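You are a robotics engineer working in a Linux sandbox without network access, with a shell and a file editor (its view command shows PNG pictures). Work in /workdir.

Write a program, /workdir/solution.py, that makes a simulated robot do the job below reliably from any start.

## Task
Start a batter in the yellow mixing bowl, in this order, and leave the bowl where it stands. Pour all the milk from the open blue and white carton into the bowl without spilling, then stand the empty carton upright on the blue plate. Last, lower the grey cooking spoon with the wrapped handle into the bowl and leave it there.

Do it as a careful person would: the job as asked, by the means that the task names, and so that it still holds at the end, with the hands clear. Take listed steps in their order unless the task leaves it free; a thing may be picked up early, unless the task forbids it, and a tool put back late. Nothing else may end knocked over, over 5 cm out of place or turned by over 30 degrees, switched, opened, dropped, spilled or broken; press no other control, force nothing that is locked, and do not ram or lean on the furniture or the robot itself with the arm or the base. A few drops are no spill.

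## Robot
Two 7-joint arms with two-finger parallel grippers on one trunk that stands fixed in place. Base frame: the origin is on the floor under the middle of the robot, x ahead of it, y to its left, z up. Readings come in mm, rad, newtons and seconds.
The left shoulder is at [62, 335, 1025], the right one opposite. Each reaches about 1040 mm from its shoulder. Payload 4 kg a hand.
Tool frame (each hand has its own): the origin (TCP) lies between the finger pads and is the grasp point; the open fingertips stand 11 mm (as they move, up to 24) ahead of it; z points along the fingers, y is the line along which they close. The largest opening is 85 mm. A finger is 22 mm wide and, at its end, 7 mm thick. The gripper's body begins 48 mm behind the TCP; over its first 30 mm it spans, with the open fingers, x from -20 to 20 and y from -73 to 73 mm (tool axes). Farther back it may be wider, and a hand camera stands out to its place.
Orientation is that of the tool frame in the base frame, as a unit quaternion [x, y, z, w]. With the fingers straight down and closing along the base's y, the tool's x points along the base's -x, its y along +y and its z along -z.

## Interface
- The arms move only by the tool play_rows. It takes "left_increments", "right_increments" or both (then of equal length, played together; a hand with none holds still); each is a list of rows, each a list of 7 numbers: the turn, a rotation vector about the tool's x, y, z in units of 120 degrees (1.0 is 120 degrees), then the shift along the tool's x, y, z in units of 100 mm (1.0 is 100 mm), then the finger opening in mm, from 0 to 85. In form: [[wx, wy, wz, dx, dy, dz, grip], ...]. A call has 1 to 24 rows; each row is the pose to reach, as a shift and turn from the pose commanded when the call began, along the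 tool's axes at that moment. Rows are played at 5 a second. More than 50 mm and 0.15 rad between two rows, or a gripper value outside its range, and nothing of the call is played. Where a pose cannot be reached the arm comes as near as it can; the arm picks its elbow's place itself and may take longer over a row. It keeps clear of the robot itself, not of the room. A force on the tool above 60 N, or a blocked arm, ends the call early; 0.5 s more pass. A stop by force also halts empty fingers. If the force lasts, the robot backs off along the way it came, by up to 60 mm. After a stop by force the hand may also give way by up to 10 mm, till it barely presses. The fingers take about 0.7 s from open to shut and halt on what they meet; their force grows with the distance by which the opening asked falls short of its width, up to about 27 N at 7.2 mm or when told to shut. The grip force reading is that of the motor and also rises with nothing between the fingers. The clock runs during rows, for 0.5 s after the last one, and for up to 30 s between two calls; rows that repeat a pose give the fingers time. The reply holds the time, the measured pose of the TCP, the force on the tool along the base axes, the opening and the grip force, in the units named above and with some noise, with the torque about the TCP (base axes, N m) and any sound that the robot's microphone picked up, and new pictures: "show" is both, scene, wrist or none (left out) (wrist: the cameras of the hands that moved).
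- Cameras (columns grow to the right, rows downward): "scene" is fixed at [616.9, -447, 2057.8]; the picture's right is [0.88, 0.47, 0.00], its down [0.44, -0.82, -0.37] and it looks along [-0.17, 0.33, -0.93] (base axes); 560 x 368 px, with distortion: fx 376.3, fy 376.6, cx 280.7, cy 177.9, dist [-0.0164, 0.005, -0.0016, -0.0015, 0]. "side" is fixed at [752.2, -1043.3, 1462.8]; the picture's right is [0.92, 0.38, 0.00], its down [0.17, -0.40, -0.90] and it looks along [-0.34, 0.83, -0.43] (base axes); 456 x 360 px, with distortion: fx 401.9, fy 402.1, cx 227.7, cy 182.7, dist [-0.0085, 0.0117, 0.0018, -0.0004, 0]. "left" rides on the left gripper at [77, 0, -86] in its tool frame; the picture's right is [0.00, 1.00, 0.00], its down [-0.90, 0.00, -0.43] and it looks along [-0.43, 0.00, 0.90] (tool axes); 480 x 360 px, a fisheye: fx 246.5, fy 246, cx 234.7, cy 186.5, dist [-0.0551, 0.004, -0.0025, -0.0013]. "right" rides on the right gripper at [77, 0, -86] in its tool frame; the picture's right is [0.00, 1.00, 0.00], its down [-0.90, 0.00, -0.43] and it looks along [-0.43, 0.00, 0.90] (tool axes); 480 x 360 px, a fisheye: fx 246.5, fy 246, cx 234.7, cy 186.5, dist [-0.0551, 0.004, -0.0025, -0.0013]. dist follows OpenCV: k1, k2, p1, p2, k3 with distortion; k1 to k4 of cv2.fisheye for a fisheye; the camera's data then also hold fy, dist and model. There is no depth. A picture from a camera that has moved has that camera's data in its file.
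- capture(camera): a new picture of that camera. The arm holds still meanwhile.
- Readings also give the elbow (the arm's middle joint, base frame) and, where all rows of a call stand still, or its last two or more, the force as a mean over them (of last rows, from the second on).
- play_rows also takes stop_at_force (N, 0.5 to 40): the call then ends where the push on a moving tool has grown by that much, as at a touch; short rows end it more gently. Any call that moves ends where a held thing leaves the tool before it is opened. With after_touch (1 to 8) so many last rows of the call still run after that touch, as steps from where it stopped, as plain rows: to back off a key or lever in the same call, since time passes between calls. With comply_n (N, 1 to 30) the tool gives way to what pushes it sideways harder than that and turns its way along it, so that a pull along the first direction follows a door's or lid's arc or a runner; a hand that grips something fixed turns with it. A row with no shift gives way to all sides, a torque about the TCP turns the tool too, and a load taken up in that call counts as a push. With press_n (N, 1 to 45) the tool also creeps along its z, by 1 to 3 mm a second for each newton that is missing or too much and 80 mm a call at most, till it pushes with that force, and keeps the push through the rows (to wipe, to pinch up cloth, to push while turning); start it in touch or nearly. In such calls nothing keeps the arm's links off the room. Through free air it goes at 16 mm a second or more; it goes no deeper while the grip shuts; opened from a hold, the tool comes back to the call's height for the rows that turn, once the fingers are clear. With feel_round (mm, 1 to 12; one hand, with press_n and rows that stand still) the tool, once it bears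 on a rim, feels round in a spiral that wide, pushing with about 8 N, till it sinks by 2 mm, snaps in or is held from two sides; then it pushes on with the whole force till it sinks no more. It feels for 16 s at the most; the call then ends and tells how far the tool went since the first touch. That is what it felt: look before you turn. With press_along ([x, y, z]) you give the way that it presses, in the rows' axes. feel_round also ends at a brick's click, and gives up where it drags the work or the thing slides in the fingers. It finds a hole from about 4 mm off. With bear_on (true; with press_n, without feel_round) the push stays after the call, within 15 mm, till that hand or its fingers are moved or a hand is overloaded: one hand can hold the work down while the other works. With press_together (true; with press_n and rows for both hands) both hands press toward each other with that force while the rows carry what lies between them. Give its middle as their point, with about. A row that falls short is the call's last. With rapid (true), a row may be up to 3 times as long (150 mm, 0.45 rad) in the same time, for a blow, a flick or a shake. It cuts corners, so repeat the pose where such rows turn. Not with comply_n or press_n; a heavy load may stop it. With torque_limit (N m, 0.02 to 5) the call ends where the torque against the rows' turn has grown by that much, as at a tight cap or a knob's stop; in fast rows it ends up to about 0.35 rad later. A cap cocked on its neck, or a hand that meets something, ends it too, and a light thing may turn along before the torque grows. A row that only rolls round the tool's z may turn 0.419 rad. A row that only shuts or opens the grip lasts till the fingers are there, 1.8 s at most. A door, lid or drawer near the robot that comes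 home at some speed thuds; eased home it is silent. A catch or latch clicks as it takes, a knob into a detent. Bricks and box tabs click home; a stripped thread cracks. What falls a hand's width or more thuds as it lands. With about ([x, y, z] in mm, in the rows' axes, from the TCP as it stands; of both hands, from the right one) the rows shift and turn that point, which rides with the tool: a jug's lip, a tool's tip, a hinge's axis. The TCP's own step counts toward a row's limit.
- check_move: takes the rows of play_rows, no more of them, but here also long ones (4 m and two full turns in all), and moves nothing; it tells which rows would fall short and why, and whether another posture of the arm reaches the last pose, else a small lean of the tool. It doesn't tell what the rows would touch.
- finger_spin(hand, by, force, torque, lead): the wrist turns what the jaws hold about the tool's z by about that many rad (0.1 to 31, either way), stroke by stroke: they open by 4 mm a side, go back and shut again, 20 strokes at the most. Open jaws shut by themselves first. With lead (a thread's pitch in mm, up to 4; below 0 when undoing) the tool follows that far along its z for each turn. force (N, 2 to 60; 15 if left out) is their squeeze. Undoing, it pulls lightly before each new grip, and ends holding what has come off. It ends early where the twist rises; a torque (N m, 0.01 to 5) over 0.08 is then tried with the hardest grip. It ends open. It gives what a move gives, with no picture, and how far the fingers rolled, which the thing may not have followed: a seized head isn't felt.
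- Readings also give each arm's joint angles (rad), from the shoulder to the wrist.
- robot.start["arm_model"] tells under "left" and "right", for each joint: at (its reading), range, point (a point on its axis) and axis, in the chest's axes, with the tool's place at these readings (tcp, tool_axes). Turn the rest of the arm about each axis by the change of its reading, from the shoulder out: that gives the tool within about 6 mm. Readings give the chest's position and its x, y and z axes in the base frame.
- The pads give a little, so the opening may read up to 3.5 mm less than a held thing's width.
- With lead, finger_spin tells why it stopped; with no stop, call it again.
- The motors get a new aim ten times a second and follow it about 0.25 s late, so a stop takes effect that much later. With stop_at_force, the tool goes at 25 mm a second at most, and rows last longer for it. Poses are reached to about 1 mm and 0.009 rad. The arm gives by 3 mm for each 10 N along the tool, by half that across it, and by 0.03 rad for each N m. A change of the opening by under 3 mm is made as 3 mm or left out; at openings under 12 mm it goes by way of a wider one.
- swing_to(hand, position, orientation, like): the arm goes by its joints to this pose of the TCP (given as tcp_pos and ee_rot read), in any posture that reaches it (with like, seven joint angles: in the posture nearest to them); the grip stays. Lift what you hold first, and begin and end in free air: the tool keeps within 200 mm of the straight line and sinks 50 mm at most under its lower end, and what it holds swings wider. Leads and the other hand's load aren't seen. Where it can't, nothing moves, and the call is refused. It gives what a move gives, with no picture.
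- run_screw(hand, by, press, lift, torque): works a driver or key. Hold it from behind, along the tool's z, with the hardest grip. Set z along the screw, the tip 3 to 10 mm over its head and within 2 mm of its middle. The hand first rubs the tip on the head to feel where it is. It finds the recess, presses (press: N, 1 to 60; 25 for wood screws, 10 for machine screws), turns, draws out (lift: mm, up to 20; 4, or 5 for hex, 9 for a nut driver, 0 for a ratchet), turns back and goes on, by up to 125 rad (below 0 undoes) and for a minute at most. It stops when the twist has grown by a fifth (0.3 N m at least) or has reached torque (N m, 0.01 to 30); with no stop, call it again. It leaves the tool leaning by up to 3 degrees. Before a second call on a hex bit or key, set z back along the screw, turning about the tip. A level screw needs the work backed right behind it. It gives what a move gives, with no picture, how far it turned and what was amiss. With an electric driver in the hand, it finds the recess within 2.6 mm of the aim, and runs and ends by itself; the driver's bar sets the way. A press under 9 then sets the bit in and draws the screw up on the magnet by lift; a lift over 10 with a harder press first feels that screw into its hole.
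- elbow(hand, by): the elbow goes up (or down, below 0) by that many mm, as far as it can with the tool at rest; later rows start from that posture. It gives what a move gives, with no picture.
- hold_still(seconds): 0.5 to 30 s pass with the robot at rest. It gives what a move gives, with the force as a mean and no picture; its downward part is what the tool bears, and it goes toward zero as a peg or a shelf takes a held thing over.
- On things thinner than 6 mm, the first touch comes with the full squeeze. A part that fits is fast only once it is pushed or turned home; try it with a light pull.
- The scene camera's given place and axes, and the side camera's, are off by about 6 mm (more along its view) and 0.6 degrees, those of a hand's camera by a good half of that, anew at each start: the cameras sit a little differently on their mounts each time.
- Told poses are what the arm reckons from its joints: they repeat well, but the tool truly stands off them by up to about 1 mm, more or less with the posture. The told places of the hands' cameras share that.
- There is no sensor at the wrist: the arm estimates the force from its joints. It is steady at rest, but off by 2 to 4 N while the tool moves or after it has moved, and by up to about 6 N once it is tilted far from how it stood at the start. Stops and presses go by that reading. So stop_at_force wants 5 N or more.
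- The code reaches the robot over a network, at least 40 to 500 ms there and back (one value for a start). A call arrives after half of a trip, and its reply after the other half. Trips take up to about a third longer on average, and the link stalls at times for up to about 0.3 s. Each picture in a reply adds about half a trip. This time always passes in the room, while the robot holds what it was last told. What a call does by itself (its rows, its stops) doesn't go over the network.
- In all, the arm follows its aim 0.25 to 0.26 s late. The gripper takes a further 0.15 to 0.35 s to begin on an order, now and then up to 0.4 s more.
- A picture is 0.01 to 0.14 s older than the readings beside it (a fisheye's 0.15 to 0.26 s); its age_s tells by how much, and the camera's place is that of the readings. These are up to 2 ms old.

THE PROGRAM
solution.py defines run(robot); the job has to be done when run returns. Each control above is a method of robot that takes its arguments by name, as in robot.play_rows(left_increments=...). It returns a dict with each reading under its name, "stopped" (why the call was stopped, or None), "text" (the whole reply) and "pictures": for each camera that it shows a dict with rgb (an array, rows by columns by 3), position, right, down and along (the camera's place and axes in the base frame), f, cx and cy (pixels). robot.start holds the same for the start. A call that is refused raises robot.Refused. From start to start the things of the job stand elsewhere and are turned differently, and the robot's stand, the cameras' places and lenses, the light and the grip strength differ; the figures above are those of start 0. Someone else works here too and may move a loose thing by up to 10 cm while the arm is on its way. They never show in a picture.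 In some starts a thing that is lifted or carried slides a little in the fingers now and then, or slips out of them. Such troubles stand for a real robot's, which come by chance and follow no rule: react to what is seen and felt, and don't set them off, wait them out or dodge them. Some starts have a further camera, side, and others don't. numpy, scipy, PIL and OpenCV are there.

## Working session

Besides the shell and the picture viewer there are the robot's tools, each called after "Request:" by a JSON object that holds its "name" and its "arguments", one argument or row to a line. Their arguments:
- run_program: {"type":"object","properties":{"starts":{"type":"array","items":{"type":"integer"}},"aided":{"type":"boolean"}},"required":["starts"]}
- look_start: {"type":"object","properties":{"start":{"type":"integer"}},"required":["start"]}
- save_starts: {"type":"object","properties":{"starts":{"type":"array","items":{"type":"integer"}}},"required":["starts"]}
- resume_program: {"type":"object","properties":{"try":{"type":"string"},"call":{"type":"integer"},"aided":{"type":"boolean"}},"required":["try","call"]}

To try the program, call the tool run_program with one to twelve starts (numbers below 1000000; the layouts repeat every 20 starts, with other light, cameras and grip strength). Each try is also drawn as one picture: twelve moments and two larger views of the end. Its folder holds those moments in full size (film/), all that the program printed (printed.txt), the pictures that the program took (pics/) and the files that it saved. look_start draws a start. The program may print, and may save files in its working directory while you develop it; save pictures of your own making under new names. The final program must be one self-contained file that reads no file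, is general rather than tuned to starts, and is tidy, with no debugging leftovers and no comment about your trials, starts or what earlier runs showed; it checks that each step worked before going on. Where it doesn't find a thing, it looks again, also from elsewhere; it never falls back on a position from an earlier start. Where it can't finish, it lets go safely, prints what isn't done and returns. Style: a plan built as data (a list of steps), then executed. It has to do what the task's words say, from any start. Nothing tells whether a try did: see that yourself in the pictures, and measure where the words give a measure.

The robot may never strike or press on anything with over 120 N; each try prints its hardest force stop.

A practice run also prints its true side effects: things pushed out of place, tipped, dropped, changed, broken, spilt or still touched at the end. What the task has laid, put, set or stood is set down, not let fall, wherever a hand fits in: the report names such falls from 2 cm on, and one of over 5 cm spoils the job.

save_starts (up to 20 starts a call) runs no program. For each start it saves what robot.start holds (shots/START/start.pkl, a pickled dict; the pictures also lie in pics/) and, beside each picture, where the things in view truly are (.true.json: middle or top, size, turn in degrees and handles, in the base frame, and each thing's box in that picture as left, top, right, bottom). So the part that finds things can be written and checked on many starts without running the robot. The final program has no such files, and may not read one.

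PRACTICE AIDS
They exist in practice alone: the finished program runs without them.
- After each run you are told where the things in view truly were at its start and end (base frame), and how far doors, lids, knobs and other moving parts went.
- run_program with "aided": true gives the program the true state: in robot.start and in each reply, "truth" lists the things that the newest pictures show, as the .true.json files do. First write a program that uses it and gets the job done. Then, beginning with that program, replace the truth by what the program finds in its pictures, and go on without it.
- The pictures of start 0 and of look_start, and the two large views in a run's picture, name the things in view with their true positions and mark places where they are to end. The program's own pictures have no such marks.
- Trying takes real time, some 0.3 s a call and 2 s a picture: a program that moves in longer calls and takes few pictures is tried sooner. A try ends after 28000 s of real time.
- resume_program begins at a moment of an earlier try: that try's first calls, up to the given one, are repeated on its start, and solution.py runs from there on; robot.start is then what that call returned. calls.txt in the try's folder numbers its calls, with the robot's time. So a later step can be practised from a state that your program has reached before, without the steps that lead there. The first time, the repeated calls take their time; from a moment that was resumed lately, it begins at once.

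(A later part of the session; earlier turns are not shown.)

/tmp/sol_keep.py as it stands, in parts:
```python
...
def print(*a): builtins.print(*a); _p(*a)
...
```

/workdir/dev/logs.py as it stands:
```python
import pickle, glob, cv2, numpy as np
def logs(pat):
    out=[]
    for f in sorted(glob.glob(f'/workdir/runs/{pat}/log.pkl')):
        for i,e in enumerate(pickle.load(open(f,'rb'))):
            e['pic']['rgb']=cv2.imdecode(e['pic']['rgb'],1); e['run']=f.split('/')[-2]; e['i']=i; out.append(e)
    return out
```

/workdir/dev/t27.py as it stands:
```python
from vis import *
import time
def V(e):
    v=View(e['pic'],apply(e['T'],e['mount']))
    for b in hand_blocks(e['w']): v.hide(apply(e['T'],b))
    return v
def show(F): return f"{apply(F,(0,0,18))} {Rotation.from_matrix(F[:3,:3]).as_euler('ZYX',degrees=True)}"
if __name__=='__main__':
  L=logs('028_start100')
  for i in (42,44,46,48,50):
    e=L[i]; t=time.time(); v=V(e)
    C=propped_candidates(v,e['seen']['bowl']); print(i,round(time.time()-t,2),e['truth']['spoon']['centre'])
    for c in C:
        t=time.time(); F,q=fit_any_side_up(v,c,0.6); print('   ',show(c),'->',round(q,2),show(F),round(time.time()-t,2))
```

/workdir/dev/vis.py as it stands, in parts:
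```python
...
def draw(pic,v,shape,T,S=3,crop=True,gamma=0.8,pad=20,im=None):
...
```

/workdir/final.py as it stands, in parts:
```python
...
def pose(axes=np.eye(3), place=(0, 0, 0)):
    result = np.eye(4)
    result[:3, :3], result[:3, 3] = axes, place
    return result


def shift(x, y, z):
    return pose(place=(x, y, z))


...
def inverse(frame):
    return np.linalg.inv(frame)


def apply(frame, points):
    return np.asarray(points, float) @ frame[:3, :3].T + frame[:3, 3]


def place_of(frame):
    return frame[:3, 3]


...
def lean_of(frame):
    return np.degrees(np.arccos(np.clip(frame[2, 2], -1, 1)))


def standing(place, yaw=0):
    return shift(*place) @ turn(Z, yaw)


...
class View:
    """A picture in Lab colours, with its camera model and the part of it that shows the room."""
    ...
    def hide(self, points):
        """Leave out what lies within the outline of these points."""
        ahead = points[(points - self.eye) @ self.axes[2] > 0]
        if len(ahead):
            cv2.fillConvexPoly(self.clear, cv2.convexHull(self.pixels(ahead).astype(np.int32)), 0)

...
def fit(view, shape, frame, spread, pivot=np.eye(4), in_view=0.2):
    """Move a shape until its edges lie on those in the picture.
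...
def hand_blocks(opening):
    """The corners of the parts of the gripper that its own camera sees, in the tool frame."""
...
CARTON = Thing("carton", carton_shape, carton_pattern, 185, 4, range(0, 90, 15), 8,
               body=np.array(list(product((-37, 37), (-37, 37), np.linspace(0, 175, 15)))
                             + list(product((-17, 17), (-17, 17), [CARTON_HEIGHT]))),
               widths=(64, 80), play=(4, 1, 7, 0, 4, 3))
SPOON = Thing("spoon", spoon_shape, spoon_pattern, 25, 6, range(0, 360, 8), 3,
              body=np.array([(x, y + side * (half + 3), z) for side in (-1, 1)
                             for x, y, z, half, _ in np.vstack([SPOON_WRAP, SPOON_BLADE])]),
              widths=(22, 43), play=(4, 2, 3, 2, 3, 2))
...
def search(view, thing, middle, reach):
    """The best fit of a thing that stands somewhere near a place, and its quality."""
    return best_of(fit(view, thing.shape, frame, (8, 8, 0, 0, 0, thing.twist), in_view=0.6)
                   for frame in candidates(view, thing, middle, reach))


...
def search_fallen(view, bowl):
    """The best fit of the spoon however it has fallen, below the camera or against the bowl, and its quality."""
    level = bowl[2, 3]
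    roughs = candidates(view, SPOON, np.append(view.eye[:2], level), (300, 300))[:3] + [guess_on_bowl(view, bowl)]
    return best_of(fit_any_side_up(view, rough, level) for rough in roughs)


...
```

View /workdir/runs/038_start204/film.png

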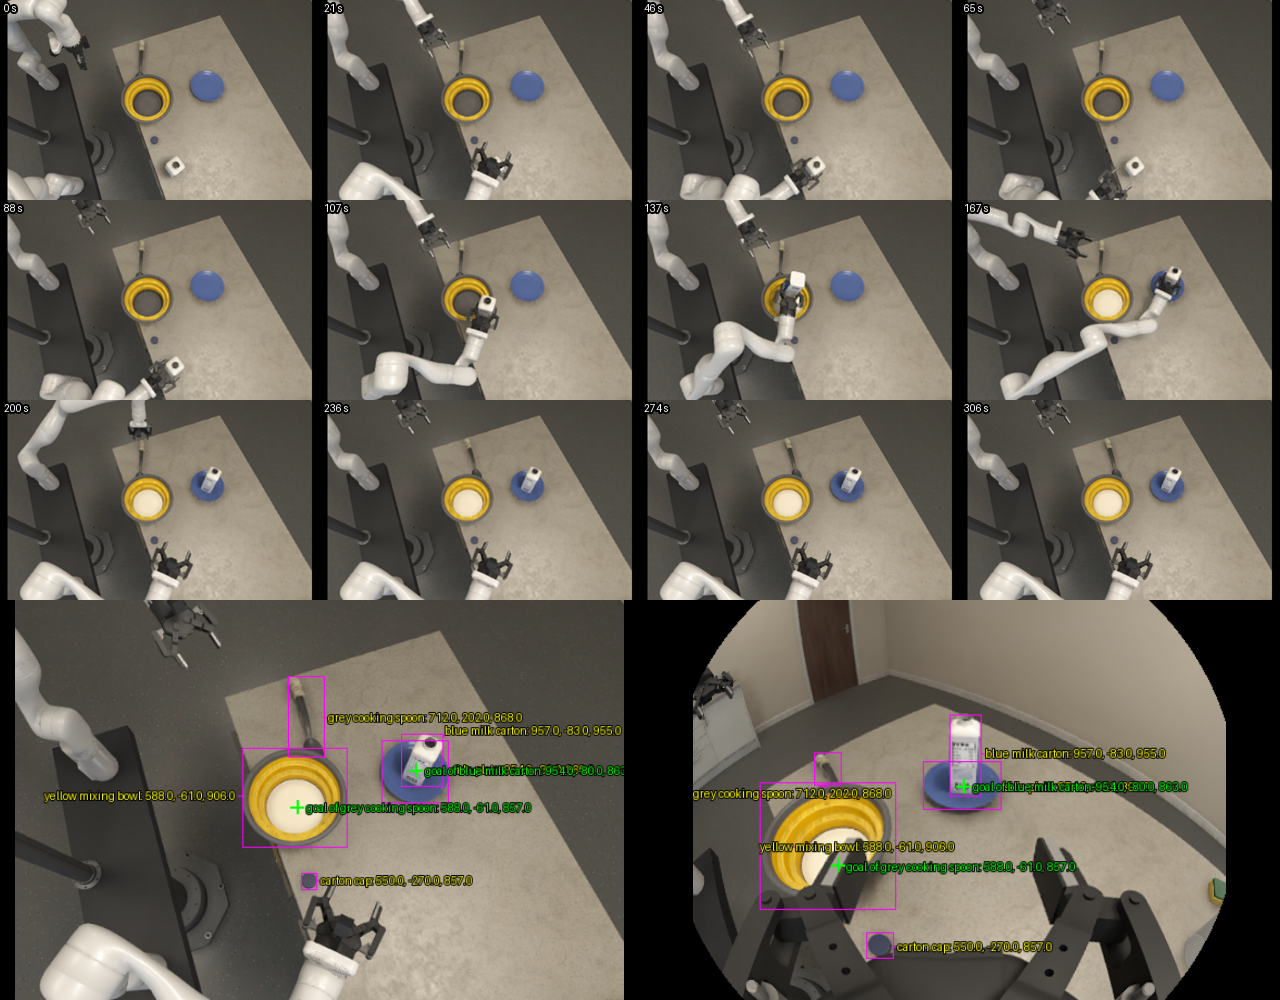

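```bash
cd /workdir; ls runs/038_start204; ls runs/038_start204/pics | tail -24; tail -75 runs/038_start204/calls.txt | tr '\n' ';'; echo; sed 's/ el \[.*//' runs/036_start105/trace.txt | cut -c1-200 | grep "stand_carton\|TRUTH"
```

```text
calls.txt
film
film.png
pics
printed.txt
solution.py
169_left.json
169_left.png
170_left.json
170_left.png
171_scene.json
171_scene.png
178_left.json
178_left.png
179_left.json
179_left.png
180_scene.json
180_scene.png
187_left.json
187_left.png
188_left.json
188_left.png
189_scene.json
189_scene.png
196_left.json
196_left.png
197_left.json
197_left.png
198_scene.json
198_scene.png
97 183.6 s swing_to;98 184.0 s capture;99 184.6 s capture;100 185.2 s check_move;101 189.3 s play_rows;102 190.8 s play_rows;103 191.2 s capture;104 192.7 s check_move;105 193.8 s play_rows;106 194.2 s capture;107 200.2 s play_rows;108 200.6 s capture;109 204.1 s play_rows;110 204.5 s capture;111 206.8 s play_rows;112 209.0 s play_rows;113 209.4 s capture;114 211.4 s play_rows;115 211.7 s capture;116 215.2 s play_rows;117 215.6 s capture;118 217.8 s play_rows;119 218.1 s capture;120 220.5 s play_rows;121 222.3 s hold_still;122 223.8 s play_rows;123 225.8 s play_rows;124 228.2 s play_rows;125 229.5 s play_rows;126 231.2 s play_rows;127 235.8 s swing_to;128 236.9 s play_rows;129 238.1 s swing_to;130 238.5 s capture;131 239.1 s check_move;132 242.2 s play_rows;133 242.6 s capture;134 244.1 s capture;135 245.6 s check_move;136 248.6 s play_rows;137 253.5 s swing_to;138 254.6 s play_rows;139 255.7 s swing_to;140 256.1 s capture;141 256.7 s capture;142 261.7 s capture;143 263.0 s check_move;144 264.5 s play_rows;145 265.6 s swing_to;146 266.7 s play_rows;147 267.8 s swing_to;148 268.2 s capture;149 268.8 s capture;150 274.0 s capture;151 275.4 s check_move;152 276.9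 s play_rows;153 278.0 s swing_to;154 279.1 s play_rows;155 280.2 s swing_to;156 280.6 s capture;157 281.3 s capture;158 286.7 s capture;159 288.2 s check_move;160 289.8 s play_rows;161 290.9 s swing_to;162 291.9 s play_rows;163 293.0 s swing_to;164 293.4 s capture;165 294.0 s capture;166 299.4 s capture;167 300.8 s check_move;168 302.2 s play_rows;169 303.3 s swing_to;170 304.4 s play_rows;171 305.5 s swing_to;
       #18 stand_carton/check_grip right fit carton q0.61 [ 616.3  -42.9 1101.8] yaw -24 lean 1.0 pitch -1 ERR [ 3.3  4.1 -0.2] true yaw -115.0 tilt 5
  84.2 stand_carton/travel play_ l [ 522  174 1157] w85.3 F[-2.0, -0.7, -0.4] 
       #19 stand_carton/bring/locate/glance left fit plate q1.00 [ 886.  -212.4  859.9] yaw 0 lean 0.0 pitch -0 ERR [ 0.   4.6 -0.1] true yaw -164.0 tilt 0
  87.4 stand_carton/bring play_ r [ 830 -179 1111] w70.5 F[-0.2, -2.0, 0.5] 
  88.6 stand_carton/bring play_ r [ 882 -213 1113] w70.5 F[-1.3, -1.4, -0.2] 
       #20 stand_carton/bring/check_grip right fit carton q0.57 [ 884.9 -211.4 1103.2] yaw -55 lean 0.5 pitch 1 ERR [ 4.9  1.6 -0.8] true yaw -147.0 tilt 6
       #21 stand_carton/bring/locate/glance left fit plate q1.00 [ 885.  -210.6  859.9] yaw 0 lean 0.0 pitch -0 ERR [-1.   6.4 -0.1] true yaw -164.0 tilt 0
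  90.7 stand_carton/bring play_ r [ 883 -212  990] w70.5 F[1.6, -2.7, 0.5] 
       #22 stand_carton/bring/check_grip right fit carton q0.55 [ 885.9 -211.4  979.9] yaw -56 lean 0.6 pitch -1 ERR [ 5.9  1.6 -1.1] true yaw -147.0 tilt 6
       #23 stand_carton/bring/locate/glance left fit plate q1.00 [ 884.8 -210.3  859.9] yaw 0 lean 0.0 pitch -0 ERR [-1.2  6.7 -0.1] true yaw -164.0 tilt 0
  92.0 stand_carton/set_down play_ r [ 882 -212  991] w70.5 F[0.3, -3.0, 0.1] 
  94.9 stand_carton/set_down play_ r [ 881 -211  967] w70.5 F[-0.6, -2.4, 1.1] 
  96.4 stand_carton/set_down play_ r [ 881 -211  967] w70.5 F[0.9, -2.6, 2.4] STOP stopped in row 5 (right hand): the force on the tool changed
      TRUTH moved carton [879.0, -212.0, 958.0] -147.0 -> [873.0, -215.0, 956.0] -149.0 3
  97.6 stand_carton/set_down/let_go/set_fingers play_ r [ 881 -211  967] w76.7 F[-0.2, -1.8, 1.4] 
      TRUTH moved carton [873.0, -215.0, 956.0] -149.0 -> [870.0, -215.0, 955.0] -146.0 1
  98.8 stand_carton/set_down/let_go/set_fingers play_ r [ 881 -211  967] w82.9 F[-0.2, -1.9, 1.2] 
 101.0 stand_carton/set_down/let_go play_ r [ 812 -256  983] w82.9 F[0.8, -3.1, 1.0] 
       #24 stand_carton right fit carton q0.91 [ 868.8 -216.2  955. ] yaw -56 lean 0.2 pitch 0 ERR [ 0.8 -0.2  0. ] true yaw -146.0 tilt 0
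 103.3 stand_carton/withdraw play_ r [ 812 -258 1102] w82.9 F[0.0, -2.1, 0.1] 
 104.7 stand_carton/go_home play_ r [ 812 -258 1220] w85.3 F[1.7, -2.6, 0.0] 
 108.7 stand_carton/go_home/swing swing r [ 600 -400 1220] w85.3 F[0.2, -0.8, -0.2] 
       #25 stand_carton/locate/glance left fit plate q0.92 [ 884.6 -210.2  859.9] yaw 0 lean 0.0 pitch -0 ERR [-1.4  6.8 -0.1] true yaw -164.0 tilt 0
      TRUTH moved spoon [536.0, 51.0, 938.0] -91.0 -> [539.0, 53.0, 937.0] -89.0 21
```

```bash
cd /workdir; sed 's/ el \[.*//' runs/036_start105/trace.txt | cut -c1-200 | sed -n 18,48p; ls runs/038_start204/pics | tr '\n' ' ' | sed 's/[0-9]*_[a-z]*.json //g'; cat dev/vis.py; cat dev/t30.py; cat runs/038_start204/pics/198_scene.json
```

```text
  37.6 take_carton/grasp play_ r [ 579 -425  955] w85.3 F[-0.2, -1.7, 1.2] 
  39.5 take_carton/grasp/set_fingers play_ r [ 578 -424  956] w74.0 F[-0.3, -1.0, 4.2] 
       #7 take_carton/grasp/check_grip right fit carton q0.84 [ 578.4 -424.3  948. ] yaw -9 lean 0.1 pitch 0 ERR [ 0.4 -0.3 -1. ] true yaw -100.0 tilt 0
  41.1 take_carton/lift play_ r [ 578 -425  970] w74.0 F[-0.4, -0.7, -3.6] 
       #8 take_carton/lift/check_grip right fit carton q0.84 [ 577.9 -425.3  963. ] yaw -9 lean 0.2 pitch 0 ERR [-0.1 -0.3 -1. ] true yaw -100.0 tilt 0
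  42.8 take_carton/lift play_ r [ 578 -424 1015] w74.0 F[0.6, -0.6, -3.5] 
       #9 take_carton/lift/check_grip right fit carton q0.84 [ 578.5 -424.6 1007.7] yaw -9 lean 0.3 pitch -0 ERR [ 0.5 -0.6 -0.3] true yaw -100.0 tilt 0
  45.1 take_carton/lift play_ r [ 578 -424 1111] w74.0 F[1.3, -0.2, -3.3] 
       #10 take_carton/lift/check_grip right fit carton q0.85 [ 578.  -423.8 1103.8] yaw -8 lean 0.5 pitch -0 ERR [ 0.   0.2 -0.2] true yaw -99.0 tilt 1
  46.3 pour_milk/travel play_ l [ 486  191 1142] w85.3 F[-0.6, -0.7, 0.6] 
       #11 pour_milk/bring/locate/glance left fit bowl q0.77 [539.8 -10.7 906.3] yaw 0 lean 0.0 pitch -0 ERR [1.8 0.3 0.3] true yaw 90.0 tilt 0
  49.5 pour_milk/bring play_ r [ 603 -172 1110] w74.0 F[1.0, -1.5, -3.2] 
  51.3 pour_milk/bring play_ r [ 614  -44 1111] w74.0 F[0.2, -0.2, -3.1] 
       #12 pour_milk/bring/check_grip right fit carton q0.91 [ 614.3  -43.9 1103.8] yaw -24 lean 0.3 pitch 0 ERR [ 0.3  0.1 -0.2] true yaw -115.0 tilt 0
       #13 pour_milk/bring/locate/glance left fit bowl q0.76 [540.3 -10.2 906.3] yaw 0 lean 0.0 pitch -0 ERR [2.3 0.8 0.3] true yaw 90.0 tilt 0
  54.0 pour_milk/bring play_ r [ 660  -67 1095] w74.0 F[0.3, -2.2, -4.2] 
       #14 pour_milk/bring/check_grip right fit carton q0.80 [ 663.8  -68.2 1088.8] yaw -24 lean 34.7 pitch -35 ERR [ 0.8 -0.2 -0.2] true yaw -115.0 tilt 35
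       #15 pour_milk/bring/locate/glance left fit bowl q0.78 [539.9  -9.9 906.3] yaw 0 lean 0.0 pitch -0 ERR [1.9 1.1 0.3] true yaw 90.0 tilt 0
       floor 29.0 level 849.9 scene error [ 2.9 11.1  0. ]
  56.1 pour_milk play_ r [ 672  -71 1054] w73.2 F[1.6, -2.4, -3.6] 
  59.1 pour_milk play_ r [ 677  -74 1060] w73.2 F[0.2, -2.4, -3.7] 
  62.1 pour_milk play_ r [ 672  -72 1061] w73.2 F[1.4, -1.9, -3.2] 
  63.9 pour_milk play_ r [ 662  -68 1065] w73.2 F[0.1, -1.5, -1.5] 
  67.1 pour_milk play_ r [ 621  -48 1077] w73.2 F[2.5, -2.7, 0.9] 
  69.3 pour_milk play_ r [ 558  -19 1103] w70.7 F[1.6, -2.4, -0.4] 
  71.4 pour_milk/wait hold_ r [ 559  -19 1103] w70.7 F[1.5, -2.5, -0.5] 
  73.5 pour_milk/wait hold_ r [ 559  -19 1103] w70.7 F[1.5, -2.4, -0.6] 
  76.4 pour_milk play_ r [ 663  -68 1065] w70.5 F[0.9, -0.6, 0.5] 
  79.4 pour_milk play_ r [ 663  -68 1071] w70.5 F[1.5, -0.9, -0.2] 
  80.2 pour_milk play_ r [ 660  -66 1094] w70.5 F[0.1, -1.1, -0.4] 
       floor 75.2 level 849.9 scene error [ 2.9 11.1  0. ]
000_left.png 000_right.png 000_scene.png 000_side.png 001_scene.png 006_left.png 007_left.png 010_right.png 013_right.png 015_right.png 018_right.png 021_right.png 024_right.png 026_right.png 044_right.png 047_right.png 049_right.png 052_right.png 055_right.png 058_right.png 060_right.png 063_right.png 066_left.png 071_right.png 072_left.png 075_right.png 076_left.png 077_left.png 093_left.png 095_right.png 098_left.png 103_right.png 104_left.png 106_right.png 107_left.png 115_right.png 120_left.png 121_left.png 126_left.png 129_left.png 132_left.png 134_left.png 137_left.png 140_left.png 142_left.png 144_left.png 157_left.png 160_left.png 161_left.png 169_left.png 170_left.png 171_scene.png 178_left.png 179_left.png 180_scene.png 187_left.png 188_left.png 189_scene.png 196_left.png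 197_left.png 198_scene.png import glob, pickle, json
for f in sorted(glob.glob('/workdir/src/p[1-4]*.py')): exec(open(f).read())
from logs import logs
from cam0 import montage, truth
def start(s): return pickle.load(open(f'/workdir/shots/{s}/start.pkl','rb'))
def tool(d,h): return pose(Rotation.from_quat(d[h+'_ee_rot']).as_matrix(),d[h+'_tcp_pos'])
def draw(pic,v,shape,T,S=3,crop=True,gamma=0.8,pad=20,im=None):
    if im is None:
        im=cv2.resize(pic['rgb'],None,fx=S,fy=S,interpolation=cv2.INTER_CUBIC); im=(255*(im/255.)**gamma).astype(np.uint8)
    e=shape(apply(inverse(T),v.eye)); uv=v.pixels(apply(T,e[:,:2])); ok=v.shows(uv).all(1)
    for (a,b),o in zip(uv,ok):
        a,b=a+(b-a)*.2,b+(a-b)*.2
        cv2.line(im,tuple((((a+.5)*S-.5)*16).round().astype(int).tolist()),tuple((((b+.5)*S-.5)*16).round().astype(int).tolist()),(255,0,0) if o else (0,200,255),1,cv2.LINE_AA,4)
    if crop:
        lo=np.maximum(uv.reshape(-1,2).min(0)-pad,0)*S; hi=(uv.reshape(-1,2).max(0)+pad)*S
        im=im[int(lo[1]):int(hi[1]),int(lo[0]):int(hi[0])]
    return im
np.set_printoptions(precision=1,suppress=True,linewidth=200)
MOUNT={}
def mount(run,h):
    if (run,h) not in MOUNT:
        n=int(run.split('start')[1])
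        d=json.load(open(f'/workdir/runs/{run}/pics/000_{h}.json')); d['rgb']=cv2.imread(f'/workdir/runs/{run}/pics/000_{h}.png')[...,::-1]
        v=View(d); R=v.axes.T@np.array([[0,1,0],[-np.cos(np.radians(25.5)),0,-np.sin(np.radians(25.5))],[-np.sin(np.radians(25.5)),0,np.cos(np.radians(25.5))]])
        F,q=fit(v,finger_shape,pose(R,v.eye-R@[77,0,-86]),(4,4,4,0,0,0)); MOUNT[run,h]=apply(inverse(F),v.eye)
    return MOUNT[run,h]
def view(e,hide=True):
    if e['cam'] not in ('left','right'): return View(e['pic'])
    v=View(e['pic'],apply(e['T'],mount(e['run'],e['cam'])))
    if hide:
        for b in hand_blocks(e['w']): v.hide(apply(e['T'],b))
    return v
def tpose(e,k):
    t=e['truth'][k]; c=t['centre']; z=850 if k!='carton' else t['centre'][2]-98.3
    return standing((c[0],c[1],z),t['yaw'] if k in('carton','spoon') else 0)
def err(A,B):
    D=inverse(A)@B; return np.r_[D[:3,3],np.degrees(Rotation.from_matrix(D[:3,:3]).as_rotvec())]
from t27 import *
import sys
items=[a.split(':') for a in sys.argv[1:]]
ims=[]
for run,i in items:
    e=logs(run)[int(i)]; v=V(e) if e['cam']!='scene' else View(e['pic'])
    fits=[f for f in e.get('fits',[]) if f[0]=='spoon' and f[1] is not None]
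    im=cv2.resize(e['pic']['rgb'],(960,720),interpolation=cv2.INTER_CUBIC)
    if fits and e['cam']!='scene':
        n,F,q=max(fits,key=lambda f:f[2]); im=draw(e['pic'],v,spoon_shape,F,S=2,crop=False)
    else: q=0
    im=cv2.resize(im,(640,480),interpolation=cv2.INTER_AREA); cv2.putText(im,f'{run[-3:]} #{i} q{q:.2f}',(5,20),0,.6,(255,0,0),2); ims.append(im)
while len(ims)%3: ims.append(ims[0]*0)
cv2.imwrite('../pics/z.png',np.vstack([np.hstack(ims[k:k+3]) for k in range(0,len(ims),3)])[...,::-1])
{"position": [492.4, -497.5, 2086.6], "right": [0.9336, -0.3583, 0.0], "down": [-0.3334, -0.8687, -0.3663], "along": [0.1312, 0.342, -0.9305], "f": 418.7, "cx": 280.7, "cy": 177.9, "fy": 419.0, "dist": [-0.0164, 0.005, -0.0016, -0.0015, 0], "model": "radial", "age_s": 0.091}
```

```bash
cd /workdir/dev; cat > t35.py <<'E'
from t27 import *
D='/workdir/runs/038_start204/pics/'
def load(n):
    d=json.load(open(D+n+'.json')); d['rgb']=cv2.imread(D+n+'.png')[...,::-1].copy(); return d
def tool_of(p):
    v=View(p); c,s=np.cos(np.radians(25.5)),np.sin(np.radians(25.5))
    R=v.axes.T@np.array([[0,1,0],[-c,0,-s],[-s,0,c]]); return pose(R,v.eye-R@[77,0,-86])
def hv(p,w=85):
    v=View(p); T=tool_of(p)
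    for b in hand_blocks(w): v.hide(apply(T,b))
    return v
if __name__=='__main__':
  bowl=standing((588,-61,850)); ims=[]
  for n in ('157_left','160_left','161_left','170_left','171_scene'):
    p=load(n); v=hv(p) if 'left' in n else View(p)
    F,q=search(v,SPOON,np.array([750,0,850.]),(400,750)); print(n,'search',round(q,2),F is not None and show(F))
    if 'left' in n and q<=.68:
        F,q=search_fallen(v,bowl); print('    fallen',round(q,2),show(F))
    ims.append(cv2.resize(draw(p,v,spoon_shape,F,S=2,crop=False),(640,480),interpolation=cv2.INTER_AREA))
  ims.append(ims[0]*0)
  cv2.imwrite('../pics/z.png',np.vstack([np.hstack(ims[:3]),np.hstack(ims[3:])])[...,::-1])
E
python t35.py
```

```text
157_left search 0.45 [ 617.7 -204.5  868. ] [-156.1    0.     0. ]
    fallen 0.6 [238.4  15.9 867.8] [-90.   -0.1 -15. ]
160_left search 0.83 [711.2 198.8 868. ] [-96.6   0.    0. ]
161_left search 0.85 [711.3 198.6 868. ] [-96.5   0.    0. ]
170_left search 0.44 [ 619.4 -198.   868. ] [-165.1    0.     0. ]
    fallen 0.61 [238.4  18.2 867.8] [-90.   -0.1 -15. ]
171_scene search 0.74 [708.  198.2 868. ] [-97.1   0.    0. ]
```

View /workdir/pics/z.png

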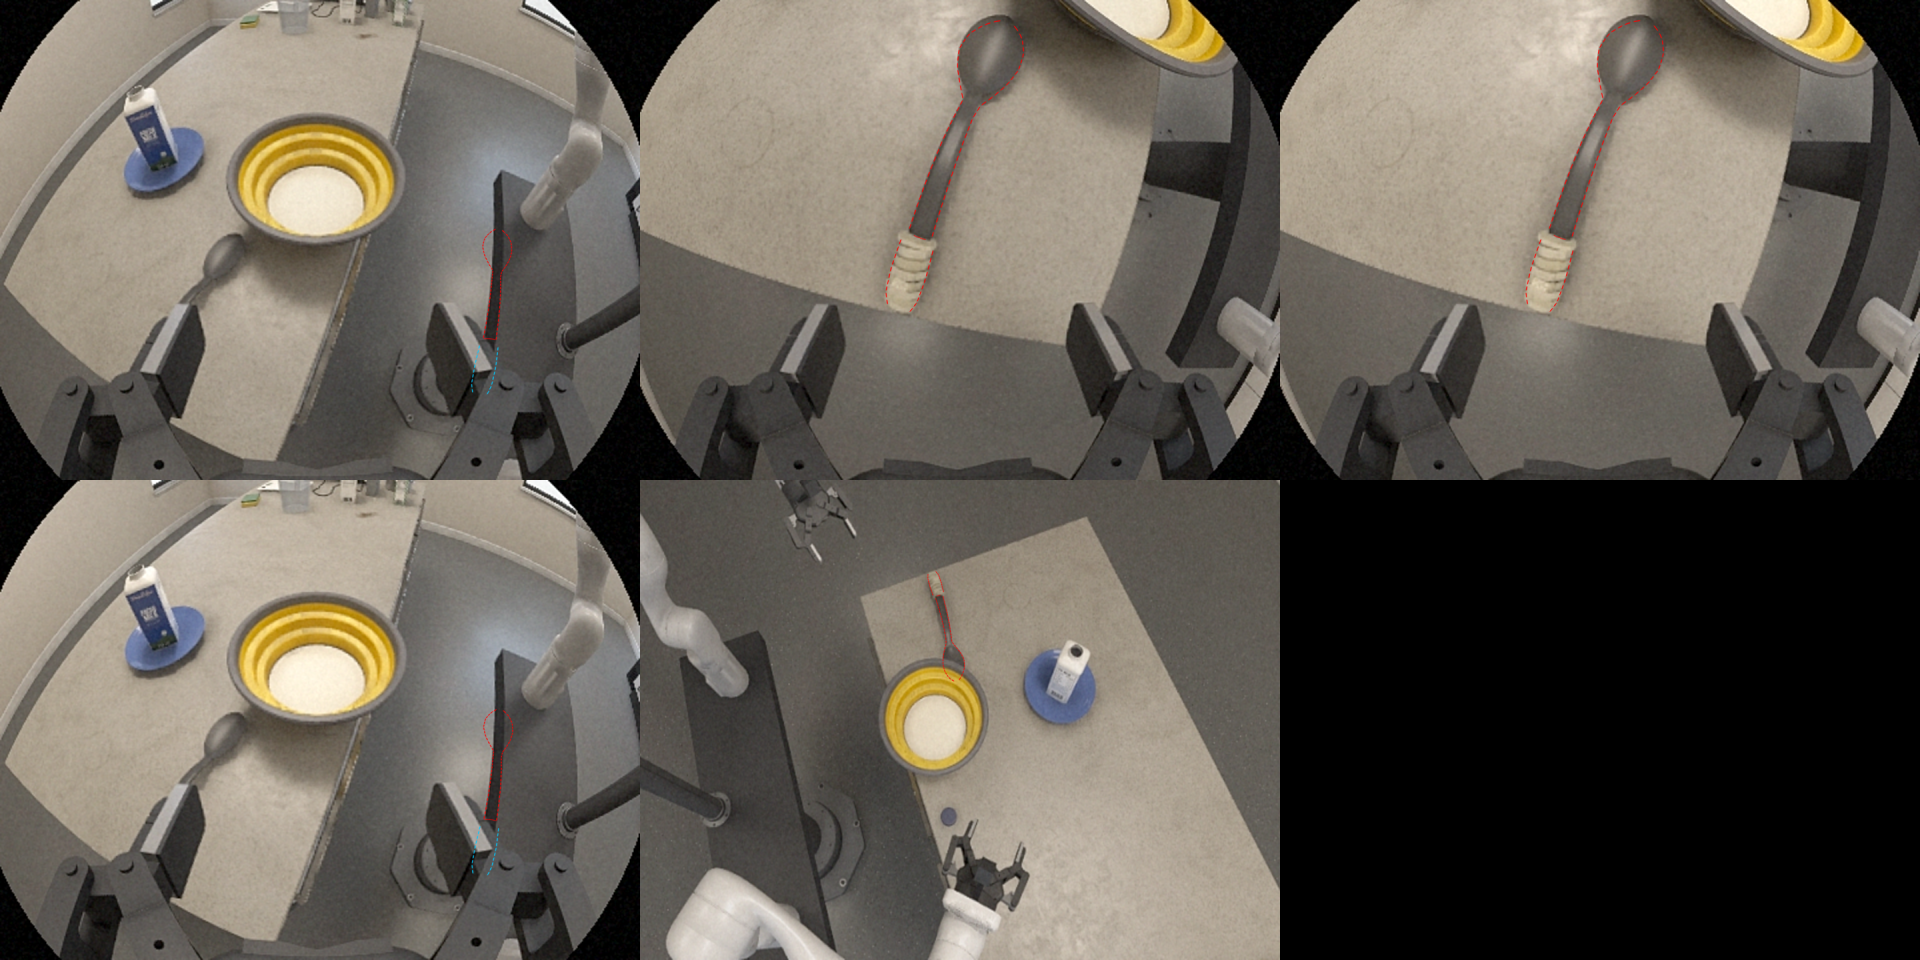

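```bash
cd /workdir/dev; cat logs.py; cat > t36.py <<'E'
from t27 import *
import sys
rows=[]
for run in sorted(glob.glob('/workdir/runs/03[06]_*')+glob.glob('/workdir/runs/028_*')):
    run=run.split('/')[-1]
    for i,e in enumerate(logs(run)):
        if 'check_grip' not in e['tag'] or not e['held']: continue
        name,last=e['held'][0]; th=CARTON if name=='carton' else SPOON
        if name not in e['truth'] or name!=sys.argv[1]: continue
        v=V(e); grip=inverse(last)@e['T']; t=e['truth'][name]; out=[]
        for pivot,play in ((shift(*place_of(grip)),th.play),(grip,(7,1,4,3,4,0) if th is CARTON else th.play)):
            for scale in (1,3):
                F,q=fit(v,th.shape,last,scale*np.array(play),pivot)
                c=apply(F,(0,0,98.3 if th is CARTON else 18))
                out+=[q,np.linalg.norm(c-t['centre']),lean_of(F)-t['tilt']]
        rows.append(out)
        if max(out[1],out[7])>4 or (th is CARTON and max(abs(out[2]),abs(out[8]))>2) or min(out[0],out[6])<.62: print(run,i,e['tag'][:12],' | '.join('%.2f %4.1f %4.1f'%tuple(out[k:k+3]) for k in (0,3,6,9)))
R=np.array(rows); print(len(R)); print(np.round(np.mean(abs(R),0),2).tolist()); print(np.round(np.percentile(abs(R),95,axis=0),2).tolist())
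E
(python t36.py carton > /tmp/c.txt &  python t36.py spoon > /tmp/s.txt; wait); cat /tmp/c.txt; tail -40 /tmp/s.txt
```

```text
import pickle, glob, cv2, numpy as np
def logs(pat):
    out=[]
    for f in sorted(glob.glob(f'/workdir/runs/{pat}/log.pkl')):
        for i,e in enumerate(pickle.load(open(f,'rb'))):
            e['pic']['rgb']=cv2.imdecode(e['pic']['rgb'],1); e['run']=f.split('/')[-2]; e['i']=i; out.append(e)
    return out
028_start100 12 pour_milk/br 0.50  2.2 -5.1 | 0.50  2.3 -4.9 | 0.92  2.4 -0.0 | 0.92  2.3  0.1
028_start100 14 pour_milk/br 0.55  2.2 -2.6 | 0.59  6.2 -3.6 | 0.97  2.4 -1.3 | 0.94  2.7 -1.4
028_start100 18 stand_carton 0.55  2.6 -6.7 | 0.57  5.6 -6.4 | 0.74  4.0 -0.8 | 0.78  3.1 -0.6
028_start100 20 stand_carton 0.50  2.8 -6.8 | 0.57  6.2 -5.5 | 0.72  3.4 -0.3 | 0.83  3.4 -0.7
028_start100 22 stand_carton 0.43  2.5 -8.0 | 0.54  6.0 -7.0 | 0.60  8.2 -4.8 | 0.76  2.7 -0.8
028_start102 12 pour_milk/br 0.94  1.1 -3.1 | 0.94  1.1 -3.1 | 0.94  1.2 -3.1 | 0.94  1.2 -3.1
028_start106 12 pour_milk/br 0.57  6.7 -4.5 | 0.57  6.8 -4.4 | 0.95  1.7 -0.1 | 0.95  1.7 -0.1
028_start106 14 pour_milk/br 0.68  5.8  2.7 | 0.62  6.1  3.0 | 0.72  5.7  1.6 | 0.70  5.8  1.6
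028_start106 18 stand_carton 0.63  6.7 -6.2 | 0.63  6.8 -6.1 | 0.79  2.6 -1.6 | 0.79  2.5 -1.4
028_start106 20 stand_carton 0.55  6.6 -5.6 | 0.55  6.6 -5.7 | 0.82  1.4  0.2 | 0.81  1.4  0.1
028_start106 22 stand_carton 0.56  7.3 -5.6 | 0.59  7.2 -5.7 | 0.70  2.1 -0.2 | 0.76  1.7  0.1
028_start148 13 take_carton/ 0.57  7.5 -2.6 | 0.57  7.9 -3.5 | 0.89  1.8 -0.4 | 0.86  1.8 -0.4
028_start148 29 stand_carton 0.62  5.7 -3.8 | 0.63  6.0 -3.7 | 0.94  0.6 -0.5 | 0.94  0.7 -0.5
028_start148 31 stand_carton 0.60  5.9 -3.6 | 0.65  5.9 -3.5 | 0.89  2.0 -1.1 | 0.89  2.1 -1.2
028_start148 33 stand_carton 0.62  6.3 -2.5 | 0.61  6.2 -2.5 | 0.94  2.5  0.6 | 0.94  2.5  0.6
028_start153 24 stand_carton 0.78  3.7 -2.5 | 0.91  2.1 -0.2 | 0.70  3.8 -2.5 | 0.94  2.1 -0.6
030_start105 12 pour_milk/br 0.82  6.0 -2.6 | 0.86  6.0 -2.6 | 0.93  1.2 -0.1 | 0.93  1.2 -0.1
030_start105 14 pour_milk/br 0.84  6.7 -0.1 | 0.84  6.7 -0.1 | 0.90  1.3 -0.1 | 0.90  1.2 -0.1
030_start105 18 stand_carton 0.80  6.1 -2.8 | 0.80  5.9 -2.7 | 0.95  2.0 -0.3 | 0.95  2.0 -0.3
030_start105 20 stand_carton 0.82  6.6 -3.0 | 0.85  6.5 -2.8 | 0.95  1.5 -0.4 | 0.95  1.5 -0.4
030_start105 22 stand_carton 0.84  6.0 -2.8 | 0.84  6.1 -2.8 | 0.95  1.4 -0.5 | 0.95  1.4 -0.5
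030_start114 9 take_carton/ 0.11 47.6 -3.0 | 0.77  2.2 -0.6 | 0.11 33.7  3.7 | 0.79  3.0 -0.7
036_start102 9 take_carton/ 0.34 37.1 -8.3 | 0.37 48.0 -7.1 | 0.35 37.3 -8.3 | 0.67 37.6 -9.7
036_start105 18 stand_carton 0.61  5.3 -4.0 | 0.54  5.4 -3.7 | 0.97  0.6 -0.0 | 0.97  0.6  0.0
036_start105 20 stand_carton 0.57  5.2 -5.5 | 0.57  5.2 -5.5 | 0.89  2.0 -1.0 | 0.95  2.0 -1.0
036_start105 22 stand_carton 0.55  6.2 -5.4 | 0.58  6.2 -5.2 | 0.97  2.2 -1.3 | 0.97  2.4 -1.4
305
[0.81, 1.84, 0.69, 0.81, 1.77, 0.68, 0.82, 1.7, 0.48, 0.83, 1.58, 0.46]
[0.94, 5.78, 3.0, 0.94, 5.99, 3.41, 0.94, 2.79, 0.98, 0.94, 2.82, 0.96]
030_start116 44 take_spoon/l 0.80 27.7 -126.5 | 0.79 29.9 -132.1 | 0.80 27.8 -126.6 | 0.83 30.1 -132.5
030_start116 45 take_spoon/l 0.82 29.3 -126.8 | 0.78 27.8 -125.1 | 0.82 29.1 -126.7 | 0.82 28.9 -126.5
030_start116 46 take_spoon/l 0.78 28.7 -127.8 | 0.81 29.4 -131.3 | 0.80 28.8 -128.0 | 0.80 28.1 -129.1
030_start116 47 take_spoon/l 0.80 28.2 -126.8 | 0.85 34.6 -133.7 | 0.80 28.1 -126.7 | 0.77 27.3 -121.5
030_start116 50 lay_spoon/br 0.82 30.2 -110.1 | 0.82 31.1 -107.6 | 0.79 30.3 -110.1 | 0.79 31.2 -107.6
030_start116 52 lay_spoon/br 0.79 32.0 -93.2 | 0.77 29.2 -92.5 | 0.78 31.2 -95.5 | 0.79 29.2 -92.5
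030_start116 62 take_spoon/l 0.89  4.5  4.0 | 0.89  4.8  4.5 | 0.89  4.6  4.1 | 0.94  4.7 -4.3
030_start116 63 take_spoon/l 0.91  4.5  4.9 | 0.92  4.7  5.0 | 0.92  4.6  4.9 | 0.91  4.8  5.2
030_start116 64 take_spoon/l 0.92  4.1  5.0 | 0.92  4.2  5.1 | 0.92  4.1  5.0 | 0.92  4.2  5.2
030_start116 67 lay_spoon/br 0.92  4.6  4.9 | 0.92  5.0  5.5 | 0.92  4.6  5.0 | 0.92  5.0  5.5
036_start102 56 take_spoon/g 0.58 10.7 115.1 | 0.83 36.9 100.3 | 0.58 10.9 114.9 | 0.83 37.0 100.2
036_start102 57 take_spoon/l 0.76  9.2 124.8 | 0.71 23.5 113.7 | 0.79  9.1 125.0 | 0.82  8.6 126.1
036_start102 58 take_spoon/l 0.81  7.1 124.8 | 0.81  6.7 125.4 | 0.81  6.9 124.6 | 0.81  6.7 125.4
036_start102 64 take_spoon/g 0.60  8.3 120.0 | 0.85 29.5 106.7 | 0.61  9.4 119.6 | 0.86 29.6 106.7
036_start102 65 take_spoon/l 0.73 22.8 115.8 | 0.83 28.8 108.8 | 0.77 21.4 118.4 | 0.71 25.7 111.9
036_start102 71 take_spoon/g 0.62 11.8 -0.0 | 0.77  6.0 -1.0 | 0.62 11.7 -0.4 | 0.77  5.9 -1.0
036_start102 72 take_spoon/l 0.63 13.1  6.1 | 0.81  2.5  2.0 | 0.63 13.1  6.1 | 0.81  2.5  2.1
036_start102 78 take_spoon/g 0.89  6.6 -0.8 | 0.89  5.6 -1.8 | 0.89  6.6 -0.7 | 0.89  5.6 -1.8
036_start102 79 take_spoon/l 0.89  7.6 -0.1 | 0.90  7.0 -0.8 | 0.89  7.5 -0.2 | 0.90  7.0 -0.8
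036_start102 80 take_spoon/l 0.89  7.3 -0.7 | 0.87  6.5 -1.4 | 0.89  7.2 -0.7 | 0.87  6.5 -1.4
036_start102 81 take_spoon/l 0.94  5.2  0.4 | 0.97  5.8  0.8 | 0.94  5.1  0.4 | 0.97  5.5  0.7
036_start103 64 take_spoon/g 0.76 20.0 -108.8 | 0.77 25.2 -115.6 | 0.79 21.5 -110.6 | 0.79 23.1 -112.4
036_start103 65 take_spoon/l 0.76 21.0 -108.6 | 0.78 21.6 -109.1 | 0.76 20.7 -108.4 | 0.78 21.2 -108.8
036_start103 66 take_spoon/l 0.73 20.5 -108.5 | 0.76 21.3 -108.8 | 0.73 20.9 -108.9 | 0.76 21.1 -108.9
036_start103 67 take_spoon/l 0.68 20.8 -109.1 | 0.68 21.3 -109.5 | 0.71 20.3 -108.8 | 0.68 21.2 -109.4
036_start103 68 take_spoon/l 0.73 20.4 -106.7 | 0.73 20.5 -106.7 | 0.73 20.8 -107.1 | 0.71 20.6 -106.8
036_start103 71 lay_spoon/br 0.80 17.2 -88.4 | 0.79 14.0 -86.6 | 0.78 17.8 -88.5 | 0.79 14.3 -86.6
036_start103 73 lay_spoon/br 0.82 14.7 -69.4 | 0.81 13.4 -69.4 | 0.82 15.1 -69.2 | 0.81 13.4 -69.5
036_start105 51 take_spoon/l 0.79  4.0 -3.7 | 0.79  4.5 -3.5 | 0.79  4.1 -3.6 | 0.79  4.3 -3.6
036_start105 55 lay_spoon/br 1.00  4.3 -6.3 | 0.97  2.6 -4.5 | 1.00  4.4 -6.3 | 0.97  2.4 -4.3
036_start111 45 take_spoon/g 0.79 27.5 -161.5 | 0.85 28.6 -159.8 | 0.79 27.5 -161.5 | 0.85 28.7 -159.5
036_start111 46 take_spoon/l 0.76 28.6 -165.4 | 0.76 28.6 -165.1 | 0.76 28.6 -165.5 | 0.76 28.5 -165.2
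036_start111 47 take_spoon/l 0.80 29.0 -164.6 | 0.85 29.7 -162.8 | 0.82 29.1 -164.5 | 0.85 29.7 -163.0
036_start111 48 take_spoon/l 0.81 28.2 -163.6 | 0.85 29.4 -161.6 | 0.79 28.3 -163.7 | 0.85 29.4 -160.9
036_start111 49 take_spoon/l 0.83 29.1 -161.7 | 0.83 29.1 -161.6 | 0.83 29.1 -161.8 | 0.83 29.2 -161.7
036_start111 51 lay_spoon/br 0.83 29.8 -153.9 | 0.83 29.8 -153.6 | 0.83 29.8 -153.9 | 0.83 29.8 -153.8
036_start111 53 lay_spoon/br 0.90 29.7 -131.0 | 0.90 29.7 -131.0 | 0.90 29.7 -131.0 | 0.88 29.9 -129.8
320
[0.9, 4.38, 18.94, 0.9, 4.72, 18.31, 0.9, 4.44, 18.94, 0.9, 4.58, 18.22]
[1.0, 27.29, 126.89, 1.0, 28.55, 131.32, 1.0, 27.35, 126.75, 1.0, 28.55, 129.17]
```

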